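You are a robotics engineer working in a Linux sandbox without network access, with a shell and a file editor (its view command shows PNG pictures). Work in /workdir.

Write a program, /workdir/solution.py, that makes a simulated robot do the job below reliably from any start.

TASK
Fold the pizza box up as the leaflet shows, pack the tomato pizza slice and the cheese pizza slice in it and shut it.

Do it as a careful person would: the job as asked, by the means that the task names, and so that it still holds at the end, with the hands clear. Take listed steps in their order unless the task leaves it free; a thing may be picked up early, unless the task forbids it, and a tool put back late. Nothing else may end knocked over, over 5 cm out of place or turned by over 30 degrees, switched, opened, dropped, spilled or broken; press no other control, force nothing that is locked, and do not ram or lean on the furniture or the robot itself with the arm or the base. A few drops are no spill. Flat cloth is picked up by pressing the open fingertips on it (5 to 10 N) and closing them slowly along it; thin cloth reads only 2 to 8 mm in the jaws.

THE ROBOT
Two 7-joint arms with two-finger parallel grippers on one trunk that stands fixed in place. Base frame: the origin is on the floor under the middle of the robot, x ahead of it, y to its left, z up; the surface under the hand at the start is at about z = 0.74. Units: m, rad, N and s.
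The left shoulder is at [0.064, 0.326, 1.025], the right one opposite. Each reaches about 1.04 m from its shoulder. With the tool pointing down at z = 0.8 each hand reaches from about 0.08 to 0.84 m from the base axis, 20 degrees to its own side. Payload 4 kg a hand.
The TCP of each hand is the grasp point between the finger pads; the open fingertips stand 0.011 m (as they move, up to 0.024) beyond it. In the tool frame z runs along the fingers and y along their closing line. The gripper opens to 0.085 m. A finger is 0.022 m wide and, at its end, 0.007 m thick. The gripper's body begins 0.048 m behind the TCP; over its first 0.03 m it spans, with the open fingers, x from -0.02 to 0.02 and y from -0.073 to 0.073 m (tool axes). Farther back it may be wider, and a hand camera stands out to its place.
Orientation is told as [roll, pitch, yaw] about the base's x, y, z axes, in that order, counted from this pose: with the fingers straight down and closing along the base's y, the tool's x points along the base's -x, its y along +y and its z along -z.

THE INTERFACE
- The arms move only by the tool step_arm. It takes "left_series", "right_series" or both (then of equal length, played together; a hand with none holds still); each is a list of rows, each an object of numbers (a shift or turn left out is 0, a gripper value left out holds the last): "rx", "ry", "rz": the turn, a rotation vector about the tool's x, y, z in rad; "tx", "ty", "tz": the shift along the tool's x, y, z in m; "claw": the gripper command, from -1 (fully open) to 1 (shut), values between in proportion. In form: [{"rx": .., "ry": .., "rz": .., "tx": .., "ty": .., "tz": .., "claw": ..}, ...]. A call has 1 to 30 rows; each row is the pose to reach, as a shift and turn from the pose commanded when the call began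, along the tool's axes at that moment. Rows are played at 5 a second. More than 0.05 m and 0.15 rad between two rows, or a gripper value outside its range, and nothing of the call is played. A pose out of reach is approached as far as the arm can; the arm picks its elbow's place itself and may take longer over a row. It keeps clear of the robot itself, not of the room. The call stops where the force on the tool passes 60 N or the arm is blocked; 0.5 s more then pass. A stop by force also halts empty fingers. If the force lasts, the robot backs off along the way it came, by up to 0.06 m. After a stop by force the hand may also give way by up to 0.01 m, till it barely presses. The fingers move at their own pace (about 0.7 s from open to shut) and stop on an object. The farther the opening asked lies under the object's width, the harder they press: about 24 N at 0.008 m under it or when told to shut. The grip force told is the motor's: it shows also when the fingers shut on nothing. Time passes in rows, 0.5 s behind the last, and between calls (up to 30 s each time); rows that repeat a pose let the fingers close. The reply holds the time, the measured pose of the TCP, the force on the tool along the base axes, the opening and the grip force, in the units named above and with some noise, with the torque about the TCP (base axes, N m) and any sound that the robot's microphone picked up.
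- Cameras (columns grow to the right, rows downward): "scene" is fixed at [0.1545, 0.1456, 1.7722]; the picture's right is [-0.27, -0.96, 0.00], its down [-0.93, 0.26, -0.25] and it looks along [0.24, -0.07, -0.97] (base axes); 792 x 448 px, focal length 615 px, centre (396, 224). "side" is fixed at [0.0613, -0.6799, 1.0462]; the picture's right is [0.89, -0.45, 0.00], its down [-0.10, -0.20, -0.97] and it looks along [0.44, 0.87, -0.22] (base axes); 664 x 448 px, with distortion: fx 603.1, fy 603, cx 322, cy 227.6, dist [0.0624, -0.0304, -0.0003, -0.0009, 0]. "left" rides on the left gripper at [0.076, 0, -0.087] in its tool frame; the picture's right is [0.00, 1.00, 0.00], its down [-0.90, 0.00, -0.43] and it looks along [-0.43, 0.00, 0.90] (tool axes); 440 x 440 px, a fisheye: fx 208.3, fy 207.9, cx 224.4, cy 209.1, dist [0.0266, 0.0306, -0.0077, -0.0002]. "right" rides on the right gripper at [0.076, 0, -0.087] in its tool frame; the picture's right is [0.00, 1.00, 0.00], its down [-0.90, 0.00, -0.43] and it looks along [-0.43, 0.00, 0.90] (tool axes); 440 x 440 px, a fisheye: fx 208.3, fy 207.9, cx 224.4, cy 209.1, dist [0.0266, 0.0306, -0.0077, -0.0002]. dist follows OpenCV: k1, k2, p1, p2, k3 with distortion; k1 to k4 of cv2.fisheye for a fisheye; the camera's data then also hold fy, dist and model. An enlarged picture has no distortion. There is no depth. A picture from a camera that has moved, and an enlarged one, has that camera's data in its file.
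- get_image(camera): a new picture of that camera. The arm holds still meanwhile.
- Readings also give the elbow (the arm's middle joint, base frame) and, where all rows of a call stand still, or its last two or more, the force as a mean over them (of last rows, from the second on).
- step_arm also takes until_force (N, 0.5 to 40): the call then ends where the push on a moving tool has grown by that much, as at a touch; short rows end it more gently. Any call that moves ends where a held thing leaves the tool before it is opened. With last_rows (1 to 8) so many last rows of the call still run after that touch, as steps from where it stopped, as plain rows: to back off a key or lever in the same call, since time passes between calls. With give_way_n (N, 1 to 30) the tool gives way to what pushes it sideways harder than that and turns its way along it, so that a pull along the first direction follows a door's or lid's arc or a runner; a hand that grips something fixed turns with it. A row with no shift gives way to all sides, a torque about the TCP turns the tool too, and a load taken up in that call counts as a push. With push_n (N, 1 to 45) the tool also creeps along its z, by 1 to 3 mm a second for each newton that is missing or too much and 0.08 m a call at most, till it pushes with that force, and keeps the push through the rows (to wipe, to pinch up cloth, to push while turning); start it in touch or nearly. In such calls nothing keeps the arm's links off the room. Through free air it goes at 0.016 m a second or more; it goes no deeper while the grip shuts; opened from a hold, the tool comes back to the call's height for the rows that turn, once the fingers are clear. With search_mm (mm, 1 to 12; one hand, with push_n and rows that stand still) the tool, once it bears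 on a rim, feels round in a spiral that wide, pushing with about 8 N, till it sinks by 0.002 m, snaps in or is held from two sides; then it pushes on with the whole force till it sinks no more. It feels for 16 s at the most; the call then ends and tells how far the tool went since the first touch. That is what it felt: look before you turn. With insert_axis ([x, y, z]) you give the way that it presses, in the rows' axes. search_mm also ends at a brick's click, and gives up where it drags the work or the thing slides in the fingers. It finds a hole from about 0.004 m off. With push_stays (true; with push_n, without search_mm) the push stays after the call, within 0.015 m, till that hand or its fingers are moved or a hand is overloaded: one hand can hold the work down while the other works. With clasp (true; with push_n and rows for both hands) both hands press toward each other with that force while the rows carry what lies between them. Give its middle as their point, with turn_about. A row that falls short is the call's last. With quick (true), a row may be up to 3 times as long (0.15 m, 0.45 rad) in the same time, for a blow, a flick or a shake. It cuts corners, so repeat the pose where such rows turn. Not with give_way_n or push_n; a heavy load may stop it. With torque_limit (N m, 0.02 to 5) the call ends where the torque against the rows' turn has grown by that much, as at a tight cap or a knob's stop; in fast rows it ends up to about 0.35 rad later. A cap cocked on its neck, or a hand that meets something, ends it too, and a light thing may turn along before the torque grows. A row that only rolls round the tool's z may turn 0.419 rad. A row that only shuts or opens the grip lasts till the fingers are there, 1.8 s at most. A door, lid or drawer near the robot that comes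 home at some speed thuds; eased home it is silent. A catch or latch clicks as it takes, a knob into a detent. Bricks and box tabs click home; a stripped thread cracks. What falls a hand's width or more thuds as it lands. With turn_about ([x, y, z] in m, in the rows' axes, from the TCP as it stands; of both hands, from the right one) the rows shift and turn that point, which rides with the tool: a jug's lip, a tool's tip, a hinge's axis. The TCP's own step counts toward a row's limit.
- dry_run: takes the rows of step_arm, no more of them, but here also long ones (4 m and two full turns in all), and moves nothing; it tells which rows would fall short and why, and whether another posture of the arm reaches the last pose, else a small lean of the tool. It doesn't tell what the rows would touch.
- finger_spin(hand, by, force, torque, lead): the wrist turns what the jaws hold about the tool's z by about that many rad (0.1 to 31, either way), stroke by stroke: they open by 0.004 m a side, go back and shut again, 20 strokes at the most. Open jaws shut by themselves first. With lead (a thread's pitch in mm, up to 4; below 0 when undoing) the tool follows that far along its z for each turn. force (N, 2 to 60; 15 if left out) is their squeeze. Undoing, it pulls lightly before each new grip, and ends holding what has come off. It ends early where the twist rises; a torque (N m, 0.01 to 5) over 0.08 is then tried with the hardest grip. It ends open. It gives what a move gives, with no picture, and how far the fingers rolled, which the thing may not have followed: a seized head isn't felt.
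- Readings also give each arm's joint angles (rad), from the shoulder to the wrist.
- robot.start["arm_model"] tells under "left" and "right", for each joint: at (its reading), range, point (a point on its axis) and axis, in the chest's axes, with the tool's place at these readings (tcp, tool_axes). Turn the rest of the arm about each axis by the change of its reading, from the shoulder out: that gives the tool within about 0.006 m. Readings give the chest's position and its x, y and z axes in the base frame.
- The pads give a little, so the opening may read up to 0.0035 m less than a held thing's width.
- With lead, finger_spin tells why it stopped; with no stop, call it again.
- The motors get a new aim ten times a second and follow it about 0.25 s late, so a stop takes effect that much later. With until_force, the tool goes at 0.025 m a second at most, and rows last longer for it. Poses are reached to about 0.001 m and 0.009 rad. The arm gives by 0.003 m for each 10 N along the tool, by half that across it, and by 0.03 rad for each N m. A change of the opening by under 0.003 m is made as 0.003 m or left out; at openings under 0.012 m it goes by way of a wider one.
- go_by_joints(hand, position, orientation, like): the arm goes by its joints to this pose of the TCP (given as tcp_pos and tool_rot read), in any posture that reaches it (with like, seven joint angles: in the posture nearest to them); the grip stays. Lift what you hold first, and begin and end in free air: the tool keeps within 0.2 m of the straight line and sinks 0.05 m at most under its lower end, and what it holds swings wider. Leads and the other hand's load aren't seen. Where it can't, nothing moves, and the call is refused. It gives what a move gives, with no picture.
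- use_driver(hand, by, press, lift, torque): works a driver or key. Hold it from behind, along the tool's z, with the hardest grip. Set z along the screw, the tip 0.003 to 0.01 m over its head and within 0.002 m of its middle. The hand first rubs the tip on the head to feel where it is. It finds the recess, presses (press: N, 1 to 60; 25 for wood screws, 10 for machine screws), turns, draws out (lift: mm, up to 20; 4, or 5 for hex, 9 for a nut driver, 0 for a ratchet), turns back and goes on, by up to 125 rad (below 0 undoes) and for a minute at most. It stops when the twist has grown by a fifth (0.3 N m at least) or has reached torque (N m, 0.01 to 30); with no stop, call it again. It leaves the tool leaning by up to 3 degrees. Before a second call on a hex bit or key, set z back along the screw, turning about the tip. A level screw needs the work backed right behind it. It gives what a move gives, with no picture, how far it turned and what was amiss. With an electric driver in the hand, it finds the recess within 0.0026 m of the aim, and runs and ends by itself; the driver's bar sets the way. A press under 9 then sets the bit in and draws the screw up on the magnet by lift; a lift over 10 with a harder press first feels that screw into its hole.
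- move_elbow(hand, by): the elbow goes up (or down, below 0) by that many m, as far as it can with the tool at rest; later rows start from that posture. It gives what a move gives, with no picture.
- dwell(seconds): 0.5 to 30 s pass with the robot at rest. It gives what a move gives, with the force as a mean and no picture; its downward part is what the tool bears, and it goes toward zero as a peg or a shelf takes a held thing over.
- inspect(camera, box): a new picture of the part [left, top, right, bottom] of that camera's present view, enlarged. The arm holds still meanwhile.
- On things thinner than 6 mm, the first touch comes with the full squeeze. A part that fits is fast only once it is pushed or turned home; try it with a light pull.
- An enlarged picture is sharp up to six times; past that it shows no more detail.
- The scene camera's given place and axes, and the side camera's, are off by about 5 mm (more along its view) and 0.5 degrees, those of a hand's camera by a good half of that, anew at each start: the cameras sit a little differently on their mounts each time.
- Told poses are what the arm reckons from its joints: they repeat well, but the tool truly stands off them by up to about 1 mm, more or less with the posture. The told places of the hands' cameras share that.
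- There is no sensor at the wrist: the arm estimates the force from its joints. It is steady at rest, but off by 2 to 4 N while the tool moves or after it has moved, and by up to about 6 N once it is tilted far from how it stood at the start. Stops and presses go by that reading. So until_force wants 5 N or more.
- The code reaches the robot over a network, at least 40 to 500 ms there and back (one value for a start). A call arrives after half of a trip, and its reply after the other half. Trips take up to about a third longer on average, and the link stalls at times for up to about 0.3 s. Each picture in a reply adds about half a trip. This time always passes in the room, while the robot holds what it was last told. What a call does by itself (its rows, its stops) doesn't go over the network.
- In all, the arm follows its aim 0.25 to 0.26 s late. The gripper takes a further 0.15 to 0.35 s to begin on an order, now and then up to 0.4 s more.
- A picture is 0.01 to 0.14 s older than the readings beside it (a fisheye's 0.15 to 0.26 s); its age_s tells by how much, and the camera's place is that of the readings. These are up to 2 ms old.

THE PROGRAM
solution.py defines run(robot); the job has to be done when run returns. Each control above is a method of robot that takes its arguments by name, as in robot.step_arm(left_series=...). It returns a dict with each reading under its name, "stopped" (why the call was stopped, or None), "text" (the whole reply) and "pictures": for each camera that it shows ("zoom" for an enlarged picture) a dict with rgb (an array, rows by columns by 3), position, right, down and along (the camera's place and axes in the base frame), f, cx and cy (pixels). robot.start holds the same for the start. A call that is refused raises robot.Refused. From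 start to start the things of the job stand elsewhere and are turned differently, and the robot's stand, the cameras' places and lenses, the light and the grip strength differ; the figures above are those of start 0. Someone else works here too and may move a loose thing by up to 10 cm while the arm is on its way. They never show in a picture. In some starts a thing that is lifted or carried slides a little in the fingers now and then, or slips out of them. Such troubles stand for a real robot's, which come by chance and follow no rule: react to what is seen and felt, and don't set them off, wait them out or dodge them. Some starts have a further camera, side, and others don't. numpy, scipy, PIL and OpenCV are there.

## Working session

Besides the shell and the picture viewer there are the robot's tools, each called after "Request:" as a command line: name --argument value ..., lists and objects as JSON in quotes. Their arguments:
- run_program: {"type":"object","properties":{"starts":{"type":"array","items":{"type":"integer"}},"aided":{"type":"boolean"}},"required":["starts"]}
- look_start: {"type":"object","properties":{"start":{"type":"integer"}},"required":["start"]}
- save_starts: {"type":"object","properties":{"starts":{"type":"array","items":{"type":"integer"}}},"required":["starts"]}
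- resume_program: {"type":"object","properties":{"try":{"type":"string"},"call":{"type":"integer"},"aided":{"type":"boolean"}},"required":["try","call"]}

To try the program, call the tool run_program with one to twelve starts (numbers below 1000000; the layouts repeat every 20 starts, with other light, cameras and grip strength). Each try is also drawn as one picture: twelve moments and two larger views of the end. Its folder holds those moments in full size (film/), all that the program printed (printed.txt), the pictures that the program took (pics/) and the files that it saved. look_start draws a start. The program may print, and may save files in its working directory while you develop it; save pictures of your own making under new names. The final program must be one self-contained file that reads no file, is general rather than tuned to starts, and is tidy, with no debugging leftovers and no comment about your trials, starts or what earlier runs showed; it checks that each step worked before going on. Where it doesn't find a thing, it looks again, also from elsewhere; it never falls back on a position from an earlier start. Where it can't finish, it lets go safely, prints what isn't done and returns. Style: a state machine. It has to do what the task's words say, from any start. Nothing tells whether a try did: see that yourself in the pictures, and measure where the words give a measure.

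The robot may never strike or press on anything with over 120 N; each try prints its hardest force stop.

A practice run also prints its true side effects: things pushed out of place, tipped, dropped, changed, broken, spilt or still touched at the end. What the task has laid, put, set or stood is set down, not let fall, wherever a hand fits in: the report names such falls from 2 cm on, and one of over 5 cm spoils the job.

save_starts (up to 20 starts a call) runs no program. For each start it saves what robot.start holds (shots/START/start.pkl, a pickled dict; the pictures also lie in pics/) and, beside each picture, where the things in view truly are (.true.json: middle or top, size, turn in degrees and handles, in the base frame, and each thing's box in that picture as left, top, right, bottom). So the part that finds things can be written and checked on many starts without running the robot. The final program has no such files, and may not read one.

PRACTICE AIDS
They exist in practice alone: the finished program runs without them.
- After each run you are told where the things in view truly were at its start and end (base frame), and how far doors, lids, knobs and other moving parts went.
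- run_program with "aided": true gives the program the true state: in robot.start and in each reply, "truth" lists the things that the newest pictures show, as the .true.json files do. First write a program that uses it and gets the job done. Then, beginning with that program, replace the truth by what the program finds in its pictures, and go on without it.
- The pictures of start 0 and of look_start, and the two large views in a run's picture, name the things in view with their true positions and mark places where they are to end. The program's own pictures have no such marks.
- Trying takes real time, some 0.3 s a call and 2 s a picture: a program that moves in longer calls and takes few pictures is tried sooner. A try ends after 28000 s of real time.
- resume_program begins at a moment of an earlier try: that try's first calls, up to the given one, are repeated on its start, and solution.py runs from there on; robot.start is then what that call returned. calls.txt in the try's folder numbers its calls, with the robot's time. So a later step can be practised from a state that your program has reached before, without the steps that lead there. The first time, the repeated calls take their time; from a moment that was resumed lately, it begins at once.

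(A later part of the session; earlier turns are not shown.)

Request:
run_program --starts '[125,142,145,153,156,158]' --aided true

```text
start 125: the program ran to its end; ended at 917 s after 435 calls; force stops 0; side effects: none; picture: runs/081_start125/film.png
truly, at the start (base frame, m): pizza box middle [0.351, 0.188, 0.741], turned 0.0 degrees; tomato pizza slice middle [0.609, -0.078, 0.757], turned -169.0 degrees; pizza box inside top [0.351, 0.19, 0.743], turned 0.0 degrees; cheese pizza slice middle [0.523, -0.095, 0.757], turned -169.0 degrees; pizza box right lid wing middle [0.445, 0.408, 0.741], turned to 0.0 degrees (shut 90.0, open 0.0); pizza box right back ear middle [0.455, 0.299, 0.741], turned to 0.0 degrees (shut 90.0, open 0.0); pizza box lid middle [0.349, 0.404, 0.741], turned to -0.0 degrees (shut 90.0, open 0.0); pizza box back wall middle [0.35, 0.299, 0.741], turned to -0.0 degrees (shut 90.0, open 0.0); clear pane middle [0.473, -0.25, 0.794], turned 0.0 degrees; leaflet middle [0.738, 0.29, 0.873], turned -95.0 degrees; pizza box lid flap middle [0.349, 0.505, 0.741], turned to 0.0 degrees (shut 90.0, open 0.0); pizza box right side middle [0.456, 0.189, 0.741], turned to 0.0 degrees (shut 90.0, open 0.0); pizza board middle [0.566, -0.087, 0.744], turned 101.0 degrees; pizza box inner wall middle [0.351, 0.023, 0.741], turned to 0.0 degrees (shut 90.0, open 0.0); pizza box right front ear middle [0.457, 0.076, 0.741], turned to -0.0 degrees (shut 90.0, open 0.0); pizza box left lid wing middle [0.254, 0.407, 0.741], turned to 0.0 degrees (shut 90.0, open 0.0)
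truly, at the end (base frame, m): pizza box middle [0.396, 0.113, 0.741], turned -4.0 degrees; tomato pizza slice middle [0.432, 0.113, 0.752], turned 176.0 degrees; pizza box inside top [0.396, 0.115, 0.743], turned -4.0 degrees; cheese pizza slice middle [0.361, 0.116, 0.752], turned 176.0 degrees; post cap middle [0.343, -0.395, 0.748], turned -90.0 degrees; clear pane middle [0.473, -0.25, 0.794], turned 0.0 degrees; post cap middle [0.343, -0.47, 0.748], turned -90.0 degrees; yellow sign middle [0.473, -0.31, 0.765], turned 0.0 degrees; chopstick case middle [0.383, 0.675, 0.749], turned -90.0 degrees; guard base middle [0.488, -0.495, 0.756], turned -90.0 degrees; pane holder middle [0.473, -0.28, 0.752], turned 0.0 degrees; grooved post middle [0.448, -0.7, 0.834], turned -90.0 degrees; lunch box lid middle [0.523, 0.702, 0.757], turned -90.0 degrees; grooved post middle [0.538, -0.7, 0.834], turned -90.0 degrees; tasting dish middle [0.338, -0.665, 0.753], turned -90.0 degrees
truly, parts that move: pizza box right lid wing turns from 90 (shut) to 0 (open) degrees: 0 at the start, 0 to 162.7 on the way, 97.3 at the end; pizza box right back ear turns from 90 (shut) to 0 (open) degrees: 0 at the start, -35.7 to 147 on the way, 89.5 at the end; pizza box lid turns from 90 (shut) to 0 (open) degrees: -0 at the start, -1.3 to 93.9 on the way, 93.9 at the end; pizza box back wall turns from 90 (shut) to 0 (open) degrees: -0 at the start, -1.4 to 90.5 on the way, 87.5 at the end; pizza box lid flap turns from 90 (shut) to 0 (open) degrees: 0 at the start, 0 to 113.6 on the way, 85.8 at the end; pizza box right side turns from 90 (shut) to 0 (open) degrees: 0 at the start, 0 to 148.5 on the way, 90.5 at the end; pizza box inner wall turns from 90 (shut) to 0 (open) degrees: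 0 at the start, 0 to 137.5 on the way, 91.2 at the end; pizza box right front ear turns from 90 (shut) to 0 (open) degrees: -0 at the start, -35.8 to 148.7 on the way, 89.6 at the end
ft left 12.9/20N 7.6/11N box [ 0.3 12.7] flap=21
[754s] FLAP 0.77 at [395.1 118.8  -4.6] err [0.1 0.8 0.4] | true fw=89 top=88 in=91 bw=28 lid=-1 flap=65 fS=91 fFE=90 fBE=87 fW=97 nS=91 nFE=90 nBE=88 nW=98 | off  clicks 2
[754s] FLAP 0.78 at [395.2 117.4  -4.6] err [ 0.2 -0.6  0.4] | true base=2 fw=89 top=88 in=91 bw=28 lid=-1 flap=65 fS=93 fFE=90 fBE=87 fW=97 nS=92 nFE=90 nBE=88 nW=98 | off fw=6 flap=10 clicks 2
   loose [(array([522.5, -94.5]), 13, 0.83), (array([609.5, -79.5]), 13, 0.81)] [('t', [0.609, -0.078, 0.757], -169.0, 0), ('c', [0.523, -0.095, 0.757], -169.0, 0)]
   loose [(array([608.5, -77.5]), 10, 0.93), (array([523. , -95.5]), 10, 0.86)] [('t', [0.609, -0.078, 0.757], -169.0, 0), ('c', [0.523, -0.095, 0.757], -169.0, 0)]
   loose [(array([609., -77.]), 10, 0.92), (array([522., -95.]), 13, 0.76)] [('t', [0.609, -0.078, 0.757], -169.0, 0), ('c', [0.523, -0.095, 0.757], -169.0, 0)]
   grasp 8.0 46.0 2.8
   glance 0.74 [0.8 6.  0. ] true-est [-0.2  0.6 -0.4]
[800s] PACK 0.79 at [394.7 118.1  -4.7] err [-0.3  0.1  0.3] | true fw=89 top=88 in=91 bw=28 lid=-1 flap=65 fS=91 fFE=90 fBE=87 fW=97 nS=92 nFE=90 nBE=88 nW=98 | off  clicks 2
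   (tipped 0.56)
   packed [(array([34.3,  4.3]), -5, 0.5)] [('t', array([36.3,  1.9, 12. ]), 176.0, 0), ('c', array([ 147.3, -200.7,   17. ]), -169.0, 0)]
   loose [(array([525.5, -94.5]), 13, 0.84)] [('t', [0.431, 0.117, 0.752], 176.0, 0), ('c', [0.525, -0.094, 0.757], -169.0, 0)]
   loose [(array([524.5, -94. ]), 10, 0.94)] [('t', [0.431, 0.117, 0.752], 176.0, 0), ('c', [0.525, -0.094, 0.757], -169.0, 0)]
   loose [(array([523.5, -92. ]), 10, 0.91)] [('t', [0.431, 0.117, 0.752], 176.0, 0), ('c', [0.525, -0.094, 0.757], -169.0, 0)]
   grasp 8.0 46.0 2.5
   glance 0.79 [ 0.3 -1.6  0.1] true-est [ 0.3 -0.1 -0.3]
[844s] PACK 0.79 at [394.9 118.5  -4.6] err [-0.1  0.5  0.4] | true fw=89 top=88 in=91 bw=28 lid=-1 flap=65 fS=91 fFE=90 fBE=87 fW=97 nS=92 nFE=90 nBE=88 nW=98 | off  clicks 2
   (tipped 0.58)
   packed [(array([-36.4,   3.1]), -5, 0.76), (array([34.3,  4.3]), -5, 0.59)] [('t', array([36.1,  1.5, 12. ]), 176.0, 0), ('c', array([-35. ,  -0.3,  12. ]), 176.0, 0)]
   glance 0.65 [-0.7  1.6  0.1] true-est [ 0.1 -0.5 -0.4]
   press right depth 5.0 F [-2.5 -1.1 15.4] give [-0.   1.7  8.3]
[900s] SHUT 0.98 at [396.4 112.7  -4.2] err [ 0.4 -0.3 -0.2] | true fw=89 top=88 in=91 bw=88 lid=94 flap=86 fS=90 fFE=90 fBE=90 fW=97 nS=93 nFE=90 nBE=90 nW=90 | off lid=-6 flap=4 fW=-7 clicks 2
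The box is folded, packed and shut.

start 142: the program ran to its end; ended at 864 s after 411 calls; force stops 0; side effects: none; picture: runs/081_start142/film.png
truly, at the start (base frame, m): pizza box middle [0.502, 0.111, 0.741], turned -19.0 degrees; tomato pizza slice middle [0.402, -0.206, 0.757], turned 8.0 degrees; pizza box inside top [0.503, 0.112, 0.743], turned -19.0 degrees; cheese pizza slice middle [0.489, -0.194, 0.757], turned 8.0 degrees; clear pane middle [0.523, -0.35, 0.794], turned 0.0 degrees; pizza board middle [0.446, -0.2, 0.744], turned -82.0 degrees; pizza box back wall middle [0.538, 0.215, 0.741], turned to -0.0 degrees (shut 90.0, open 0.0); pane holder middle [0.523, -0.38, 0.752], turned 0.0 degrees; pizza box right side middle [0.602, 0.076, 0.741], turned to 0.0 degrees (shut 90.0, open 0.0); yellow sign middle [0.523, -0.41, 0.765], turned 0.0 degrees; pizza box left side middle [0.402, 0.145, 0.741], turned to 0.0 degrees (shut 90.0, open 0.0); pizza box right back ear middle [0.638, 0.181, 0.741], turned to 0.0 degrees (shut 90.0, open 0.0); pizza box left back ear middle [0.438, 0.249, 0.741], turned to 0.0 degrees (shut 90.0, open 0.0); pizza box front wall middle [0.466, 0.006, 0.741], turned to -0.0 degrees (shut 90.0, open 0.0); pizza box lid middle [0.573, 0.315, 0.741], turned to -0.0 degrees (shut 90.0, open 0.0); pizza box wall top middle [0.457, -0.02, 0.741], turned to 0.0 degrees (shut 90.0, open 0.0)
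truly, at the end (base frame, m): pizza box middle [0.445, 0.062, 0.741], turned -5.0 degrees; tomato pizza slice middle [0.479, 0.059, 0.752], turned -5.0 degrees; pizza box inside top [0.445, 0.063, 0.743], turned -5.0 degrees; cheese pizza slice middle [0.41, 0.066, 0.752], turned -4.0 degrees; clear pane middle [0.523, -0.35, 0.794], turned 0.0 degrees; post cap middle [0.393, -0.495, 0.748], turned -90.0 degrees; chopstick case middle [0.433, 0.575, 0.749], turned -90.0 degrees; yellow sign middle [0.523, -0.41, 0.765], turned 0.0 degrees; pane holder middle [0.523, -0.38, 0.752], turned 0.0 degrees; post cap middle [0.393, -0.57, 0.748], turned -90.0 degrees; pizza board middle [0.446, -0.2, 0.744], turned -82.0 degrees; lunch box lid middle [0.573, 0.602, 0.757], turned -90.0 degrees; guard base middle [0.538, -0.595, 0.756], turned -90.0 degrees
truly, parts that move: pizza box back wall turns from 90 (shut) to 0 (open) degrees: -0 at the start, -0.8 to 90.5 on the way, 90.3 at the end; pizza box right side turns from 90 (shut) to 0 (open) degrees: 0 at the start, 0 to 146 on the way, 89.2 at the end; pizza box left side turns from 90 (shut) to 0 (open) degrees: 0 at the start, 0 to 148.4 on the way, 89.2 at the end; pizza box right back ear turns from 90 (shut) to 0 (open) degrees: 0 at the start, -27.4 to 148.4 on the way, 89.8 at the end; pizza box left back ear turns from 90 (shut) to 0 (open) degrees: 0 at the start, -35.4 to 149 on the way, 89.8 at the end; pizza box front wall turns from 90 (shut) to 0 (open) degrees: -0 at the start, -0.1 to 90.7 on the way, 89.4 at the end; pizza box lid turns from 90 (shut) to 0 (open) degrees: -0 at the start, -1.2 to 90.3 on the way, 90.3 at the end; pizza box wall top turns from 90 (shut) to 0 (open) degrees: 0 at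 the start, -0.2 to 89.3 on the way, 83.5 at the end
BE=88 nW=99 | off fw=4 top=7 in=-6 clicks 2
   loose [(array([ 489.5, -193.5]), 7, 0.88), (array([ 402.5, -205.5]), 7, 0.87)] [('t', [0.402, -0.206, 0.757], 8.0, 0), ('c', [0.489, -0.194, 0.757], 8.0, 0)]
   loose [(array([ 401.5, -205. ]), 7, 0.94), (array([ 488.5, -193. ]), 7, 0.88)] [('t', [0.402, -0.206, 0.757], 8.0, 0), ('c', [0.489, -0.194, 0.757], 8.0, 0)]
   loose [(array([ 400.5, -203. ]), 7, 0.92), (array([ 489., -194.]), 7, 0.7)] [('t', [0.402, -0.206, 0.757], 8.0, 0), ('c', [0.489, -0.194, 0.757], 8.0, 0)]
   grasp 8.0 47.300000000000004 2.3
   glance 0.83 [-0.1 -1.9 -0.1] true-est [ 0.8 -0.5  0.3]
[747s] PACK 0.83 at [444.3  67.5  -4.2] err [-0.7  0.5 -0.2] | true fw=89 top=84 in=96 bw=29 lid=-1 flap=64 fS=89 fFE=90 fBE=87 fW=97 nS=90 nFE=90 nBE=88 nW=99 | off top=7 in=-6 clicks 2
[747s] PACK 0.82 at [444.2  66.4  -4.2] err [-0.8 -0.6 -0.2] | true base=2 fw=89 top=84 in=96 bw=29 lid=-1 flap=64 fS=90 fFE=90 fBE=87 fW=97 nS=91 nFE=90 nBE=88 nW=99 | off fw=5 top=7 in=-6 clicks 2
   packed [(array([34.3,  4. ]), -5, 0.44)] [('t', array([34.8,  0.1, 12. ]), -5.0, 0), ('c', array([  64.8, -257.4,   17. ]), 8.0, 0)]
   loose [(array([ 489.5, -193.5]), 7, 0.89)] [('t', [0.479, 0.065, 0.752], -5.0, 0), ('c', [0.49, -0.194, 0.757], 8.0, 0)]
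   loose [(array([ 488.5, -193. ]), 7, 0.94)] [('t', [0.479, 0.065, 0.752], -5.0, 0), ('c', [0.49, -0.194, 0.757], 8.0, 0)]
   loose [(array([ 489. , -192.5]), 7, 0.92)] [('t', [0.479, 0.065, 0.752], -5.0, 0), ('c', [0.49, -0.194, 0.757], 8.0, 0)]
   grasp 8.0 47.5 1.9
   glance 0.81 [-0.2 -2.  -0. ] true-est [ 0.7 -0.5  0.2]
[792s] PACK 0.83 at [444.3  67.7  -4.2] err [-0.7  0.7 -0.2] | true fw=89 top=84 in=96 bw=29 lid=-1 flap=64 fS=89 fFE=90 fBE=87 fW=97 nS=90 nFE=90 nBE=88 nW=99 | off top=7 in=-6 clicks 2
[792s] PACK 0.83 at [444.2  66.4  -4.3] err [-0.8 -0.6 -0.3] | true base=2 fw=89 top=84 in=96 bw=29 lid=-1 flap=64 fS=90 fFE=90 fBE=87 fW=97 nS=91 nFE=90 nBE=88 nW=99 | off fw=5 top=7 in=-6 clicks 2
   packed [(array([-35. ,   4.9]), -5, 0.71), (array([34.2,  5.6]), -5, 0.51)] [('t', array([34.8,  1.2, 12. ]), -5.0, 0), ('c', array([-34.4,   2.1,  12. ]), -3.0, 0)]
   glance 0.66 [-0.8  0.8 -0.2] true-est [0.8 0.6 0.3]
   press right depth 5.0 F [-1.8 -3.9 18.2] give [0.3 1.1 9. ]
[848s] SHUT 1.00 at [444.5  61.2  -4.8] err [-0.5 -0.8  0.2] | true fw=89 top=84 in=96 bw=90 lid=90 flap=90 fS=91 fFE=90 fBE=90 fW=97 nS=90 nFE=90 nBE=90 nW=98 | off top=7 in=-6 fW=-7 nW=-8 clicks 2
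The box is folded, packed and shut.

start 145: the program ran to its end; ended at 1010 s after 435 calls; force stops 0; side effects: none; picture: runs/081_start145/film.png
truly, at the start (base frame, m): pizza box middle [0.35, 0.188, 0.741], turned 0.0 degrees; tomato pizza slice middle [0.609, -0.078, 0.757], turned -169.0 degrees; pizza box inside top [0.35, 0.19, 0.743], turned 0.0 degrees; cheese pizza slice middle [0.523, -0.095, 0.757], turned -169.0 degrees; grooved post middle [0.448, -0.7, 0.834], turned -90.0 degrees; grooved post middle [0.538, -0.7, 0.834], turned -90.0 degrees; pizza box right lid wing middle [0.445, 0.408, 0.741], turned to 0.0 degrees (shut 90.0, open 0.0); pizza box right back ear middle [0.455, 0.299, 0.741], turned to 0.0 degrees (shut 90.0, open 0.0); guard base middle [0.488, -0.495, 0.756], turned -90.0 degrees; leaflet middle [0.738, 0.29, 0.873], turned -95.0 degrees; post holder middle [0.493, -0.7, 0.752], turned -90.0 degrees; pizza box lid middle [0.349, 0.404, 0.741], turned to -0.0 degrees (shut 90.0, open 0.0); tasting dish middle [0.338, -0.665, 0.753], turned -90.0 degrees; pizza box back wall middle [0.35, 0.299, 0.741], turned to -0.0 degrees (shut 90.0, open 0.0); post cap middle [0.343, -0.47, 0.748], turned -90.0 degrees; pizza box right side middle [0.456, 0.189, 0.741], turned to 0.0 degrees (shut 90.0, open 0.0)
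truly, at the end (base frame, m): pizza box middle [0.395, 0.114, 0.741], turned -4.0 degrees; tomato pizza slice middle [0.43, 0.114, 0.752], turned 176.0 degrees; pizza box inside top [0.395, 0.116, 0.743], turned -4.0 degrees; cheese pizza slice middle [0.359, 0.12, 0.752], turned 176.0 degrees; post cap middle [0.343, -0.395, 0.748], turned -90.0 degrees; clear pane middle [0.473, -0.25, 0.794], turned 0.0 degrees; post cap middle [0.343, -0.47, 0.748], turned -90.0 degrees; yellow sign middle [0.473, -0.31, 0.765], turned 0.0 degrees; chopstick case middle [0.383, 0.675, 0.749], turned -90.0 degrees; guard base middle [0.488, -0.495, 0.756], turned -90.0 degrees; pane holder middle [0.473, -0.28, 0.752], turned 0.0 degrees; grooved post middle [0.448, -0.7, 0.834], turned -90.0 degrees; lunch box lid middle [0.523, 0.702, 0.757], turned -90.0 degrees; grooved post middle [0.538, -0.7, 0.834], turned -90.0 degrees; tasting dish middle [0.338, -0.665, 0.753], turned -90.0 degrees
truly, parts that move: pizza box right lid wing turns from 90 (shut) to 0 (open) degrees: 0 at the start, 0 to 162.5 on the way, 97.2 at the end; pizza box right back ear turns from 90 (shut) to 0 (open) degrees: 0 at the start, -28 to 147.6 on the way, 89.4 at the end; pizza box lid turns from 90 (shut) to 0 (open) degrees: -0 at the start, -1.3 to 92.7 on the way, 92.7 at the end; pizza box back wall turns from 90 (shut) to 0 (open) degrees: -0 at the start, -0.8 to 90.5 on the way, 87.4 at the end; pizza box right side turns from 90 (shut) to 0 (open) degrees: 0 at the start, 0 to 146.7 on the way, 89.6 at the end; pizza box lid flap turns from 90 (shut) to 0 (open) degrees: 0 at the start, 0 to 111.3 on the way, 86.9 at the end; pizza box left lid wing turns from 90 (shut) to 0 (open) degrees: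 0 at the start, 0 to 162.4 on the way, 97.2 at the end; pizza box right front ear turns from 90 (shut) to 0 (open) degrees: -0 at the start, -28 to 147.5 on the way, 89.6 at the end
 flap=22
[825s] FLAP 0.77 at [394.5 119.1  -4.1] err [-0.5  1.1 -0.1] | true fw=89 top=90 in=89 bw=29 lid=-1 flap=64 fS=90 fFE=90 fBE=87 fW=97 nS=91 nFE=90 nBE=86 nW=97 | off flap=3 clicks 2
[825s] FLAP 0.67 at [394.6 118.1  -4.1] err [-0.4  0.1 -0.1] | true base=2 fw=89 top=90 in=89 bw=29 lid=-1 flap=64 fS=91 fFE=90 fBE=87 fW=97 nS=92 nFE=90 nBE=86 nW=97 | off fw=7 flap=-64 clicks 2
   loose [(array([522.5, -94.5]), 13, 0.84), (array([606.5, -79.5]), 10, 0.81)] [('t', [0.609, -0.078, 0.757], -169.0, 0), ('c', [0.523, -0.095, 0.757], -169.0, 0)]
   loose [(array([608.5, -77.5]), 10, 0.93), (array([521.5, -95.5]), 10, 0.88)] [('t', [0.609, -0.078, 0.757], -169.0, 0), ('c', [0.523, -0.095, 0.757], -169.0, 0)]
   loose [(array([609., -77.]), 10, 0.93), (array([522., -95.]), 13, 0.75)] [('t', [0.609, -0.078, 0.757], -169.0, 0), ('c', [0.523, -0.095, 0.757], -169.0, 0)]
   grasp 8.0 46.699999999999996 2.6
   glance 0.84 [-0.2 -1.6 -0. ] true-est [ 0.5 -1.1  0.1]
[878s] PACK 0.76 at [394.3 118.9  -4.1] err [-0.7  0.9 -0.1] | true fw=89 top=90 in=89 bw=29 lid=-1 flap=64 fS=90 fFE=90 fBE=87 fW=97 nS=91 nFE=90 nBE=86 nW=97 | off flap=3 clicks 2
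   (tipped 0.58)
   packed [(array([34.4,  2.5]), -5, 0.51)] [('t', array([35.8,  0.7, 12. ]), 176.0, 0), ('c', array([ 143.9, -204. ,   17. ]), -169.0, 0)]
   loose [(array([522.5, -94.5]), 13, 0.85)] [('t', [0.43, 0.117, 0.752], 176.0, 0), ('c', [0.523, -0.095, 0.757], -169.0, 0)]
   loose [(array([523., -94.]), 10, 0.92)] [('t', [0.43, 0.117, 0.752], 176.0, 0), ('c', [0.523, -0.095, 0.757], -169.0, 0)]
   loose [(array([522. , -93.5]), 10, 0.93)] [('t', [0.43, 0.117, 0.752], 176.0, 0), ('c', [0.523, -0.095, 0.757], -169.0, 0)]
   grasp 8.0 46.699999999999996 2.4
   glance 0.82 [ 0.5 -1.5  0.1] true-est [ 0.7 -0.9  0.1]
[928s] PACK 0.76 at [394.4 119.   -4.1] err [-0.6  1.  -0.1] | true fw=89 top=90 in=89 bw=29 lid=-1 flap=64 fS=90 fFE=90 fBE=87 fW=97 nS=91 nFE=90 nBE=86 nW=97 | off  clicks 2
   (tipped 0.59)
   packed [(array([-36.4,   4.9]), -5, 0.76), (array([34.3,  4. ]), -5, 0.59)] [('t', array([35.7,  0.6, 12. ]), 176.0, 0), ('c', array([-34.6,   1.5,  12. ]), 176.0, 0)]
   glance 0.45 [ 0.5  1.  -0.4] true-est [ 0.6 -1.   0.1]
   press right depth 5.0 F [-1.8 -4.7 19.9] give [0.  0.2 8.6]
[990s] SHUT 0.99 at [394.2 114.5  -4.2] err [-0.8  0.5 -0.2] | true fw=89 top=90 in=89 bw=87 lid=93 flap=87 fS=90 fFE=90 fBE=89 fW=97 nS=93 nFE=90 nBE=89 nW=90 | off lid=-5 flap=3 fW=-7 clicks 2
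The box is folded, packed and shut.

start 153: the program ran to its end; ended at 911 s after 432 calls; force stops 0; side effects: none; picture: runs/081_start153/film.png
truly, at the start (base frame, m): pizza box middle [0.428, 0.22, 0.741], turned 27.0 degrees; tomato pizza slice middle [0.566, -0.025, 0.757], turned -152.0 degrees; pizza box inside top [0.428, 0.221, 0.743], turned 27.0 degrees; cheese pizza slice middle [0.489, -0.066, 0.757], turned -152.0 degrees; clear pane middle [0.473, -0.2, 0.794], turned 0.0 degrees; pane holder middle [0.473, -0.23, 0.752], turned 0.0 degrees; yellow sign middle [0.473, -0.26, 0.765], turned 0.0 degrees; pizza board middle [0.528, -0.046, 0.744], turned 118.0 degrees; pizza box right side middle [0.523, 0.268, 0.741], turned to 0.0 degrees (shut 90.0, open 0.0); pizza box right back ear middle [0.473, 0.366, 0.741], turned to 0.0 degrees (shut 90.0, open 0.0); pizza box back wall middle [0.378, 0.319, 0.741], turned to -0.0 degrees (shut 90.0, open 0.0); pizza box right front ear middle [0.573, 0.167, 0.741], turned to -0.0 degrees (shut 90.0, open 0.0); pizza box front wall middle [0.478, 0.121, 0.741], turned to -0.0 degrees (shut 90.0, open 0.0); pizza box inner wall middle [0.503, 0.073, 0.741], turned to 0.0 degrees (shut 90.0, open 0.0); pizza box wall top middle [0.491, 0.097, 0.741], turned to 0.0 degrees (shut 90.0, open 0.0); pizza box left side middle [0.334, 0.172, 0.741], turned to 0.0 degrees (shut 90.0, open 0.0)
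truly, at the end (base frame, m): pizza box middle [0.415, 0.148, 0.741], turned 4.0 degrees; tomato pizza slice middle [0.45, 0.151, 0.752], turned -175.0 degrees; pizza box inside top [0.415, 0.149, 0.743], turned 4.0 degrees; cheese pizza slice middle [0.38, 0.145, 0.752], turned -176.0 degrees; post cap middle [0.343, -0.42, 0.748], turned -90.0 degrees; post cap middle [0.343, -0.345, 0.748], turned -90.0 degrees; guard base middle [0.488, -0.445, 0.756], turned -90.0 degrees; yellow sign middle [0.473, -0.26, 0.765], turned 0.0 degrees; grooved post middle [0.448, -0.65, 0.834], turned -90.0 degrees; clear pane middle [0.473, -0.2, 0.794], turned 0.0 degrees; chopstick case middle [0.383, 0.725, 0.749], turned -90.0 degrees; pane holder middle [0.473, -0.23, 0.752], turned 0.0 degrees; grooved post middle [0.538, -0.65, 0.834], turned -90.0 degrees; tasting dish middle [0.338, -0.615, 0.753], turned -90.0 degrees; lunch box lid middle [0.523, 0.752, 0.757], turned -90.0 degrees; post holder middle [0.493, -0.65, 0.752], turned -90.0 degrees
truly, parts that move: pizza box right side turns from 90 (shut) to 0 (open) degrees: 0 at the start, 0 to 150.1 on the way, 90 at the end; pizza box right back ear turns from 90 (shut) to 0 (open) degrees: 0 at the start, -42.1 to 147.7 on the way, 89.4 at the end; pizza box back wall turns from 90 (shut) to 0 (open) degrees: -0 at the start, -0.7 to 90.5 on the way, 87.5 at the end; pizza box right front ear turns from 90 (shut) to 0 (open) degrees: -0 at the start, -42.1 to 147.1 on the way, 89.6 at the end; pizza box front wall turns from 90 (shut) to 0 (open) degrees: -0 at the start, -0.2 to 90.6 on the way, 89.4 at the end; pizza box inner wall turns from 90 (shut) to 0 (open) degrees: 0 at the start, 0 to 137.4 on the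 way, 90.8 at the end; pizza box wall top turns from 90 (shut) to 0 (open) degrees: 0 at the start, -0.4 to 94.9 on the way, 88.4 at the end; pizza box left side turns from 90 (shut) to 0 (open) degrees: 0 at the start, 0 to 151.4 on the way, 90.2 at the end
ft 12.0/21N 6.9/12N box [-0.7 10.6] flap=20
[748s] FLAP 0.79 at [414.6 153.6   4.1] err [-0.4  1.6  0.1] | true fw=89 top=88 in=91 bw=28 lid=-1 flap=63 fS=91 fFE=90 fBE=87 fW=97 nS=91 nFE=90 nBE=86 nW=100 | off  clicks 2
[748s] FLAP 0.73 at [414.8 153.    4.1] err [-0.2  1.   0.1] | true base=1 fw=89 top=88 in=91 bw=28 lid=-1 flap=63 fS=92 fFE=90 fBE=87 fW=97 nS=91 nFE=90 nBE=86 nW=100 | off fw=4 clicks 2
   loose [(array([489.5, -67.5]), 28, 0.84), (array([567.5, -25.5]), 28, 0.82)] [('t', [0.566, -0.025, 0.757], -152.0, 0), ('c', [0.489, -0.066, 0.757], -152.0, 0)]
   loose [(array([566.5, -23.5]), 28, 0.93), (array([488.5, -65.5]), 28, 0.88)] [('t', [0.566, -0.025, 0.757], -152.0, 0), ('c', [0.489, -0.066, 0.757], -152.0, 0)]
   loose [(array([565.5, -23. ]), 28, 0.94), (array([489. , -66.5]), 28, 0.75)] [('t', [0.566, -0.025, 0.757], -152.0, 0), ('c', [0.489, -0.066, 0.757], -152.0, 0)]
   grasp 8.0 46.5 2.2
   glance 0.84 [-0.2 -0.9 -0.1] true-est [ 0.4 -1.6 -0.1]
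[793s] PACK 0.81 at [414.6 153.7   4.1] err [-0.4  1.7  0.1] | true fw=89 top=88 in=91 bw=28 lid=-1 flap=63 fS=91 fFE=90 fBE=87 fW=97 nS=91 nFE=90 nBE=86 nW=100 | off  clicks 2
   (tipped 0.57)
   packed [(array([33.3,  3.6]), 4, 0.47)] [('t', array([34.5, -0.2, 12. ]), -176.0, 0), ('c', array([  58.5, -224.5,   17. ]), -152.0, 0)]
   loose [(array([486.5, -64.5]), 28, 0.85)] [('t', [0.449, 0.156, 0.752], -176.0, 0), ('c', [0.489, -0.066, 0.757], -152.0, 0)]
   loose [(array([488.5, -65.5]), 28, 0.94)] [('t', [0.449, 0.156, 0.752], -176.0, 0), ('c', [0.489, -0.066, 0.757], -152.0, 0)]
   loose [(array([487.5, -63.5]), 28, 0.92)] [('t', [0.449, 0.156, 0.752], -176.0, 0), ('c', [0.489, -0.066, 0.757], -152.0, 0)]
   grasp 8.0 46.9 2.3
   glance 0.84 [-0.4 -1.1 -0.1] true-est [ 0.4 -1.7 -0.1]
[837s] PACK 0.81 at [414.5 153.9   4.1] err [-0.5  1.9  0.1] | true fw=89 top=88 in=91 bw=28 lid=-1 flap=63 fS=91 fFE=90 fBE=87 fW=97 nS=91 nFE=90 nBE=86 nW=100 | off  clicks 2
   (tipped 0.57)
   packed [(array([-35.8,   4.1]), 4, 0.75), (array([33.3,  3.6]), 4, 0.54)] [('t', array([34.6, -0.4, 12. ]), -176.0, 0), ('c', array([-34.7,  -1.5,  12. ]), -176.0, 0)]
   glance 0.57 [ 0.9  1.1 -1. ] true-est [ 0.5 -1.9 -0.1]
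   press right depth 5.0 F [-2.9 -6.2 15.6] give [0.1 0.7 9.3]
[894s] SHUT 0.99 at [415.4 148.4   4.2] err [0.4 0.4 0.2] | true fw=89 top=88 in=91 bw=88 lid=93 flap=86 fS=92 fFE=90 fBE=89 fW=97 nS=92 nFE=90 nBE=89 nW=100 | off flap=4 fW=-7 nW=-10 clicks 2
The box is folded, packed and shut.

start 156: the program ran to its end; ended at 927 s after 442 calls; force stops 0; side effects: none; picture: runs/081_start156/film.png
truly, at the start (base frame, m): pizza box middle [0.444, 0.233, 0.741], turned -11.0 degrees; tomato pizza slice middle [0.458, -0.106, 0.757], turned 172.0 degrees; pizza box inside top [0.445, 0.234, 0.743], turned -11.0 degrees; cheese pizza slice middle [0.371, -0.094, 0.757], turned 172.0 degrees; clear pane middle [0.473, -0.25, 0.794], turned 0.0 degrees; pizza board middle [0.414, -0.1, 0.744], turned 82.0 degrees; pizza box back wall middle [0.465, 0.342, 0.741], turned to -0.0 degrees (shut 90.0, open 0.0); pizza box right front ear middle [0.527, 0.103, 0.741], turned to -0.0 degrees (shut 90.0, open 0.0); pizza box inner wall middle [0.414, 0.071, 0.741], turned to 0.0 degrees (shut 90.0, open 0.0); pane holder middle [0.473, -0.28, 0.752], turned 0.0 degrees; pizza box right back ear middle [0.569, 0.322, 0.741], turned to 0.0 degrees (shut 90.0, open 0.0); leaflet middle [0.729, 0.124, 0.873], turned -87.0 degrees; yellow sign middle [0.473, -0.31, 0.765], turned 0.0 degrees; pizza box wall top middle [0.419, 0.097, 0.741], turned to 0.0 degrees (shut 90.0, open 0.0); pizza box lid middle [0.485, 0.445, 0.741], turned to -0.0 degrees (shut 90.0, open 0.0); pizza box left back ear middle [0.361, 0.361, 0.741], turned to 0.0 degrees (shut 90.0, open 0.0)
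truly, at the end (base frame, m): pizza box middle [0.393, 0.113, 0.741], turned -4.0 degrees; tomato pizza slice middle [0.429, 0.114, 0.752], turned 176.0 degrees; pizza box inside top [0.393, 0.115, 0.743], turned -4.0 degrees; cheese pizza slice middle [0.36, 0.118, 0.752], turned 176.0 degrees; post cap middle [0.343, -0.395, 0.748], turned -90.0 degrees; clear pane middle [0.473, -0.25, 0.794], turned 0.0 degrees; post cap middle [0.343, -0.47, 0.748], turned -90.0 degrees; yellow sign middle [0.473, -0.31, 0.765], turned 0.0 degrees; guard base middle [0.488, -0.495, 0.756], turned -90.0 degrees; chopstick case middle [0.383, 0.675, 0.749], turned -90.0 degrees; pane holder middle [0.473, -0.28, 0.752], turned 0.0 degrees; grooved post middle [0.448, -0.7, 0.834], turned -90.0 degrees; lunch box lid middle [0.523, 0.702, 0.757], turned -90.0 degrees; grooved post middle [0.538, -0.7, 0.834], turned -90.0 degrees; tasting dish middle [0.338, -0.665, 0.753], turned -90.0 degrees; pizza board middle [0.414, -0.1, 0.744], turned 82.0 degrees
truly, parts that move: pizza box back wall turns from 90 (shut) to 0 (open) degrees: -0 at the start, -0.8 to 90.5 on the way, 87.4 at the end; pizza box right front ear turns from 90 (shut) to 0 (open) degrees: -0 at the start, -28.1 to 146.8 on the way, 89.6 at the end; pizza box inner wall turns from 90 (shut) to 0 (open) degrees: 0 at the start, 0 to 139 on the way, 91.2 at the end; pizza box right back ear turns from 90 (shut) to 0 (open) degrees: 0 at the start, -28.1 to 147.8 on the way, 89.4 at the end; pizza box wall top turns from 90 (shut) to 0 (open) degrees: 0 at the start, -0.7 to 95 on the way, 88 at the end; pizza box lid turns from 90 (shut) to 0 (open) degrees: -0 at the start, -1.3 to 93 on the way, 93 at the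 end; pizza box left back ear turns from 90 (shut) to 0 (open) degrees: 0 at the start, -40.2 to 147.1 on the way, 89.4 at the end; pizza box right side turns from 90 (shut) to 0 (open) degrees: 0 at the start, 0 to 146.8 on the way, 90.5 at the end
FE=90 nBE=86 nW=97 | off fw=7 clicks 2
   packed [(array([35.8,  3.8]), -2, 0.48)] [('t', array([35.5,  1.8, 12. ]), 176.0, 0), ('c', array([  -9.9, -213.5,   17. ]), 172.0, 0)]
   loose [(array([369.5, -94.5]), -8, 0.86)] [('t', [0.43, 0.118, 0.752], 176.0, 0), ('c', [0.371, -0.094, 0.757], 172.0, 0)]
   loose [(array([371.5, -94. ]), -8, 0.94)] [('t', [0.43, 0.118, 0.752], 176.0, 0), ('c', [0.371, -0.094, 0.757], 172.0, 0)]
   loose [(array([372., -92.]), -8, 0.92)] [('t', [0.43, 0.118, 0.752], 176.0, 0), ('c', [0.371, -0.094, 0.757], 172.0, 0)]
   grasp 8.0 46.0 2.6
Trouble while packing the two slices: the load has slipped out of the fingers
[805s] PACK 0.83 at [394.5 118.4  -3.8] err [0.5 0.4 0.2] | true fw=89 top=88 in=91 bw=28 lid=-1 flap=64 fS=91 fFE=90 fBE=87 fW=96 nS=91 nFE=90 nBE=86 nW=97 | off flap=3 clicks 2
[805s] PACK 0.75 at [394.1 117.2  -3.9] err [ 0.1 -0.8  0.1] | true base=2 fw=89 top=88 in=91 bw=28 lid=-1 flap=64 fS=92 fFE=90 fBE=87 fW=96 nS=93 nFE=90 nBE=86 nW=97 | off fw=3 clicks 2
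   packed [(array([35.7,  5.4]), -2, 0.49)] [('t', array([35.5,  1.9, 12. ]), 176.0, 0), ('c', array([ -10.5, -213.6,   17. ]), 172.0, 0)]
   loose [(array([369.5, -94.5]), -8, 0.88)] [('t', [0.43, 0.118, 0.752], 176.0, 0), ('c', [0.37, -0.094, 0.757], 172.0, 0)]
   loose [(array([371.5, -94. ]), -8, 0.93)] [('t', [0.43, 0.118, 0.752], 176.0, 0), ('c', [0.37, -0.094, 0.757], 172.0, 0)]
   loose [(array([370.5, -93.5]), -8, 0.93)] [('t', [0.43, 0.118, 0.752], 176.0, 0), ('c', [0.37, -0.094, 0.757], 172.0, 0)]
   grasp 8.0 46.0 2.6
   glance 0.84 [-0.1 -2.1  0.1] true-est [-0.5 -0.4 -0.2]
[850s] PACK 0.85 at [394.5 118.9  -3.8] err [0.5 0.9 0.2] | true fw=89 top=88 in=91 bw=28 lid=-1 flap=64 fS=91 fFE=90 fBE=87 fW=96 nS=91 nFE=90 nBE=86 nW=97 | off flap=3 clicks 2
[850s] PACK 0.84 at [394.3 117.3  -3.8] err [ 0.3 -0.7  0.2] | true base=2 fw=89 top=88 in=91 bw=28 lid=-1 flap=64 fS=92 fFE=90 fBE=87 fW=96 nS=93 nFE=90 nBE=86 nW=97 | off fw=7 clicks 2
   packed [(array([-34.8,   3.7]), -5, 0.78), (array([34.3,  3.8]), -5, 0.56)] [('t', array([35.5,  1.4, 12. ]), 176.0, 0), ('c', array([-34.7,   1.9,  12. ]), 176.0, 0)]
   glance 0.43 [-0.2  1.  -0.1] true-est [-0.5 -0.9 -0.2]
   press right depth 5.0 F [-2.2 -4.8 20.8] give [0.3 0.8 8.9]
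[910s] SHUT 0.99 at [393.8 113.5  -3.3] err [0.8 0.5 0.7] | true fw=89 top=88 in=91 bw=87 lid=93 flap=87 fS=90 fFE=90 fBE=89 fW=96 nS=93 nFE=90 nBE=89 nW=90 | off lid=-5 flap=3 fW=-6 clicks 2
The box is folded, packed and shut.

start 158: the program ran to its end; ended at 1096 s after 436 calls; force stops 0; side effects: none; picture: runs/081_start158/film.png
truly, at the start (base frame, m): pizza box middle [0.385, 0.191, 0.741], turned -5.0 degrees; tomato pizza slice middle [0.517, -0.146, 0.757], turned 76.0 degrees; pizza box inside top [0.385, 0.193, 0.743], turned -5.0 degrees; cheese pizza slice middle [0.537, -0.06, 0.757], turned 76.0 degrees; pizza box right back ear middle [0.5, 0.291, 0.741], turned to 0.0 degrees (shut 90.0, open 0.0); pizza box right lid wing middle [0.501, 0.401, 0.741], turned to 0.0 degrees (shut 90.0, open 0.0); pizza box back wall middle [0.395, 0.302, 0.741], turned to -0.0 degrees (shut 90.0, open 0.0); pizza box lid middle [0.405, 0.407, 0.741], turned to -0.0 degrees (shut 90.0, open 0.0); clear pane middle [0.473, -0.25, 0.794], turned 0.0 degrees; pizza box right side middle [0.49, 0.182, 0.741], turned to 0.0 degrees (shut 90.0, open 0.0); pizza board middle [0.527, -0.103, 0.744], turned -14.0 degrees; pizza box inner wall middle [0.37, 0.027, 0.741], turned to 0.0 degrees (shut 90.0, open 0.0); pizza box lid flap middle [0.414, 0.507, 0.741], turned to 0.0 degrees (shut 90.0, open 0.0); pizza box right front ear middle [0.48, 0.07, 0.741], turned to -0.0 degrees (shut 90.0, open 0.0); pizza box wall top middle [0.372, 0.054, 0.741], turned to 0.0 degrees (shut 90.0, open 0.0); pane holder middle [0.473, -0.28, 0.752], turned 0.0 degrees
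truly, at the end (base frame, m): pizza box middle [0.379, 0.113, 0.741], turned -8.0 degrees; tomato pizza slice middle [0.413, 0.109, 0.752], turned 172.0 degrees; pizza box inside top [0.379, 0.115, 0.743], turned -8.0 degrees; cheese pizza slice middle [0.344, 0.119, 0.752], turned 171.0 degrees; post cap middle [0.343, -0.395, 0.748], turned -90.0 degrees; clear pane middle [0.473, -0.25, 0.794], turned 0.0 degrees; post cap middle [0.343, -0.47, 0.748], turned -90.0 degrees; yellow sign middle [0.473, -0.31, 0.765], turned 0.0 degrees; chopstick case middle [0.383, 0.675, 0.749], turned -90.0 degrees; guard base middle [0.488, -0.495, 0.756], turned -90.0 degrees; pane holder middle [0.473, -0.28, 0.752], turned 0.0 degrees; grooved post middle [0.448, -0.7, 0.834], turned -90.0 degrees; lunch box lid middle [0.523, 0.702, 0.757], turned -90.0 degrees; grooved post middle [0.538, -0.7, 0.834], turned -90.0 degrees; tasting dish middle [0.338, -0.665, 0.753], turned -90.0 degrees
truly, parts that move: pizza box right back ear turns from 90 (shut) to 0 (open) degrees: 0 at the start, -33.4 to 147.5 on the way, 89.4 at the end; pizza box right lid wing turns from 90 (shut) to 0 (open) degrees: 0 at the start, 0 to 162.4 on the way, 97.2 at the end; pizza box back wall turns from 90 (shut) to 0 (open) degrees: -0 at the start, -0.8 to 90.5 on the way, 87.4 at the end; pizza box lid turns from 90 (shut) to 0 (open) degrees: -0 at the start, -1.3 to 93.1 on the way, 93.1 at the end; pizza box right side turns from 90 (shut) to 0 (open) degrees: 0 at the start, 0 to 148 on the way, 89.5 at the end; pizza box inner wall turns from 90 (shut) to 0 (open) degrees: 0 at the start, 0 to 135.2 on the way, 90.9 at the end; pizza box lid flap turns from 90 (shut) to 0 (open) degrees: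 0 at the start, 0 to 112.6 on the way, 86.5 at the end; pizza box right front ear turns from 90 (shut) to 0 (open) degrees: -0 at the start, -33.4 to 145.1 on the way, 89.6 at the end
7 fW=97 nS=94 nFE=90 nBE=87 nW=99 | off fw=8 clicks 2
   loose [(array([ 516.5, -145.5]), -104, 0.87), (array([534.5, -58.5]), -104, 0.83)] [('t', [0.517, -0.146, 0.757], 76.0, 0), ('c', [0.537, -0.06, 0.757], 76.0, 0)]
   loose [(array([ 517., -145.]), -104, 0.92), (array([538., -61.]), -104, 0.86)] [('t', [0.517, -0.146, 0.757], 76.0, 0), ('c', [0.537, -0.06, 0.757], 76.0, 0)]
   loose [(array([ 519., -146.]), -104, 0.91), (array([537., -59.]), -104, 0.71)] [('t', [0.517, -0.146, 0.757], 76.0, 0), ('c', [0.537, -0.06, 0.757], 76.0, 0)]
   grasp 8.0 47.199999999999996 2.7
   glance 0.80 [-0.1 -1.9  0. ] true-est [ 0.2 -0.3  0.1]
[946s] PACK 0.86 at [378.  118.   -8.1] err [ 0.  -0.  -0.1] | true fw=89 top=88 in=91 bw=29 lid=-1 flap=66 fS=90 fFE=90 fBE=87 fW=97 nS=91 nFE=90 nBE=96 nW=99 | off  clicks 2
[946s] PACK 0.85 at [377.6 116.7  -8.2] err [-0.4 -1.3 -0.2] | true base=2 fw=89 top=88 in=91 bw=29 lid=-1 flap=66 fS=90 fFE=90 fBE=87 fW=97 nS=94 nFE=90 nBE=90 nW=99 | off fw=7 clicks 2
   packed [(array([32.9,  3.2]), -8, 0.4)] [('t', array([34.2,  0.9, 12. ]), 172.0, 0), ('c', array([ 182.5, -153.8,   17. ]), 76.0, 0)]
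   loose [(array([534.5, -58.5]), -104, 0.83)] [('t', [0.412, 0.114, 0.752], 172.0, 0), ('c', [0.537, -0.06, 0.757], 76.0, 0)]
   loose [(array([538., -61.]), -104, 0.91)] [('t', [0.412, 0.114, 0.752], 172.0, 0), ('c', [0.537, -0.06, 0.757], 76.0, 0)]
   loose [(array([540. , -60.5]), -104, 0.92)] [('t', [0.412, 0.114, 0.752], 172.0, 0), ('c', [0.537, -0.06, 0.757], 76.0, 0)]
   grasp 8.0 46.800000000000004 2.6
   glance 0.83 [ 0.1 -1.4  0. ] true-est [-0.   0.   0.1]
[1004s] PACK 0.85 at [378.1 118.2  -8.1] err [ 0.1  0.2 -0.1] | true fw=89 top=88 in=91 bw=29 lid=-1 flap=66 fS=90 fFE=90 fBE=87 fW=97 nS=91 nFE=90 nBE=100 nW=99 | off  clicks 2
[1004s] PACK 0.80 at [378.3 118.4  -8.1] err [ 0.3  0.4 -0.1] | true fw=89 top=88 in=91 bw=29 lid=-1 flap=66 fS=90 fFE=90 fBE=87 fW=97 nS=92 nFE=90 nBE=100 nW=99 | off flap=4 clicks 2
   packed [(array([-35.2,   2.6]), -8, 0.73), (array([32.9,  3.1]), -8, 0.52)] [('t', array([34.2,  0.6, 12. ]), 172.0, 0), ('c', array([-34.4,  -0. ,  12. ]), 172.0, 0)]
   glance 0.64 [ 0.9  1.2 -0.7] true-est [-0.1 -0.2  0.1]
   press right depth 5.0 F [-1.  -0.4 19.7] give [-1.1  2.6  8.5]
[1074s] SHUT 0.95 at [378.7 113.   -8.1] err [-0.3 -0.  -0.1] | true fw=89 top=88 in=91 bw=87 lid=93 flap=86 fS=90 fFE=90 fBE=89 fW=97 nS=93 nFE=90 nBE=89 nW=90 | off lid=-5 flap=3 fW=-7 clicks 2
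The box is folded, packed and shut.
```

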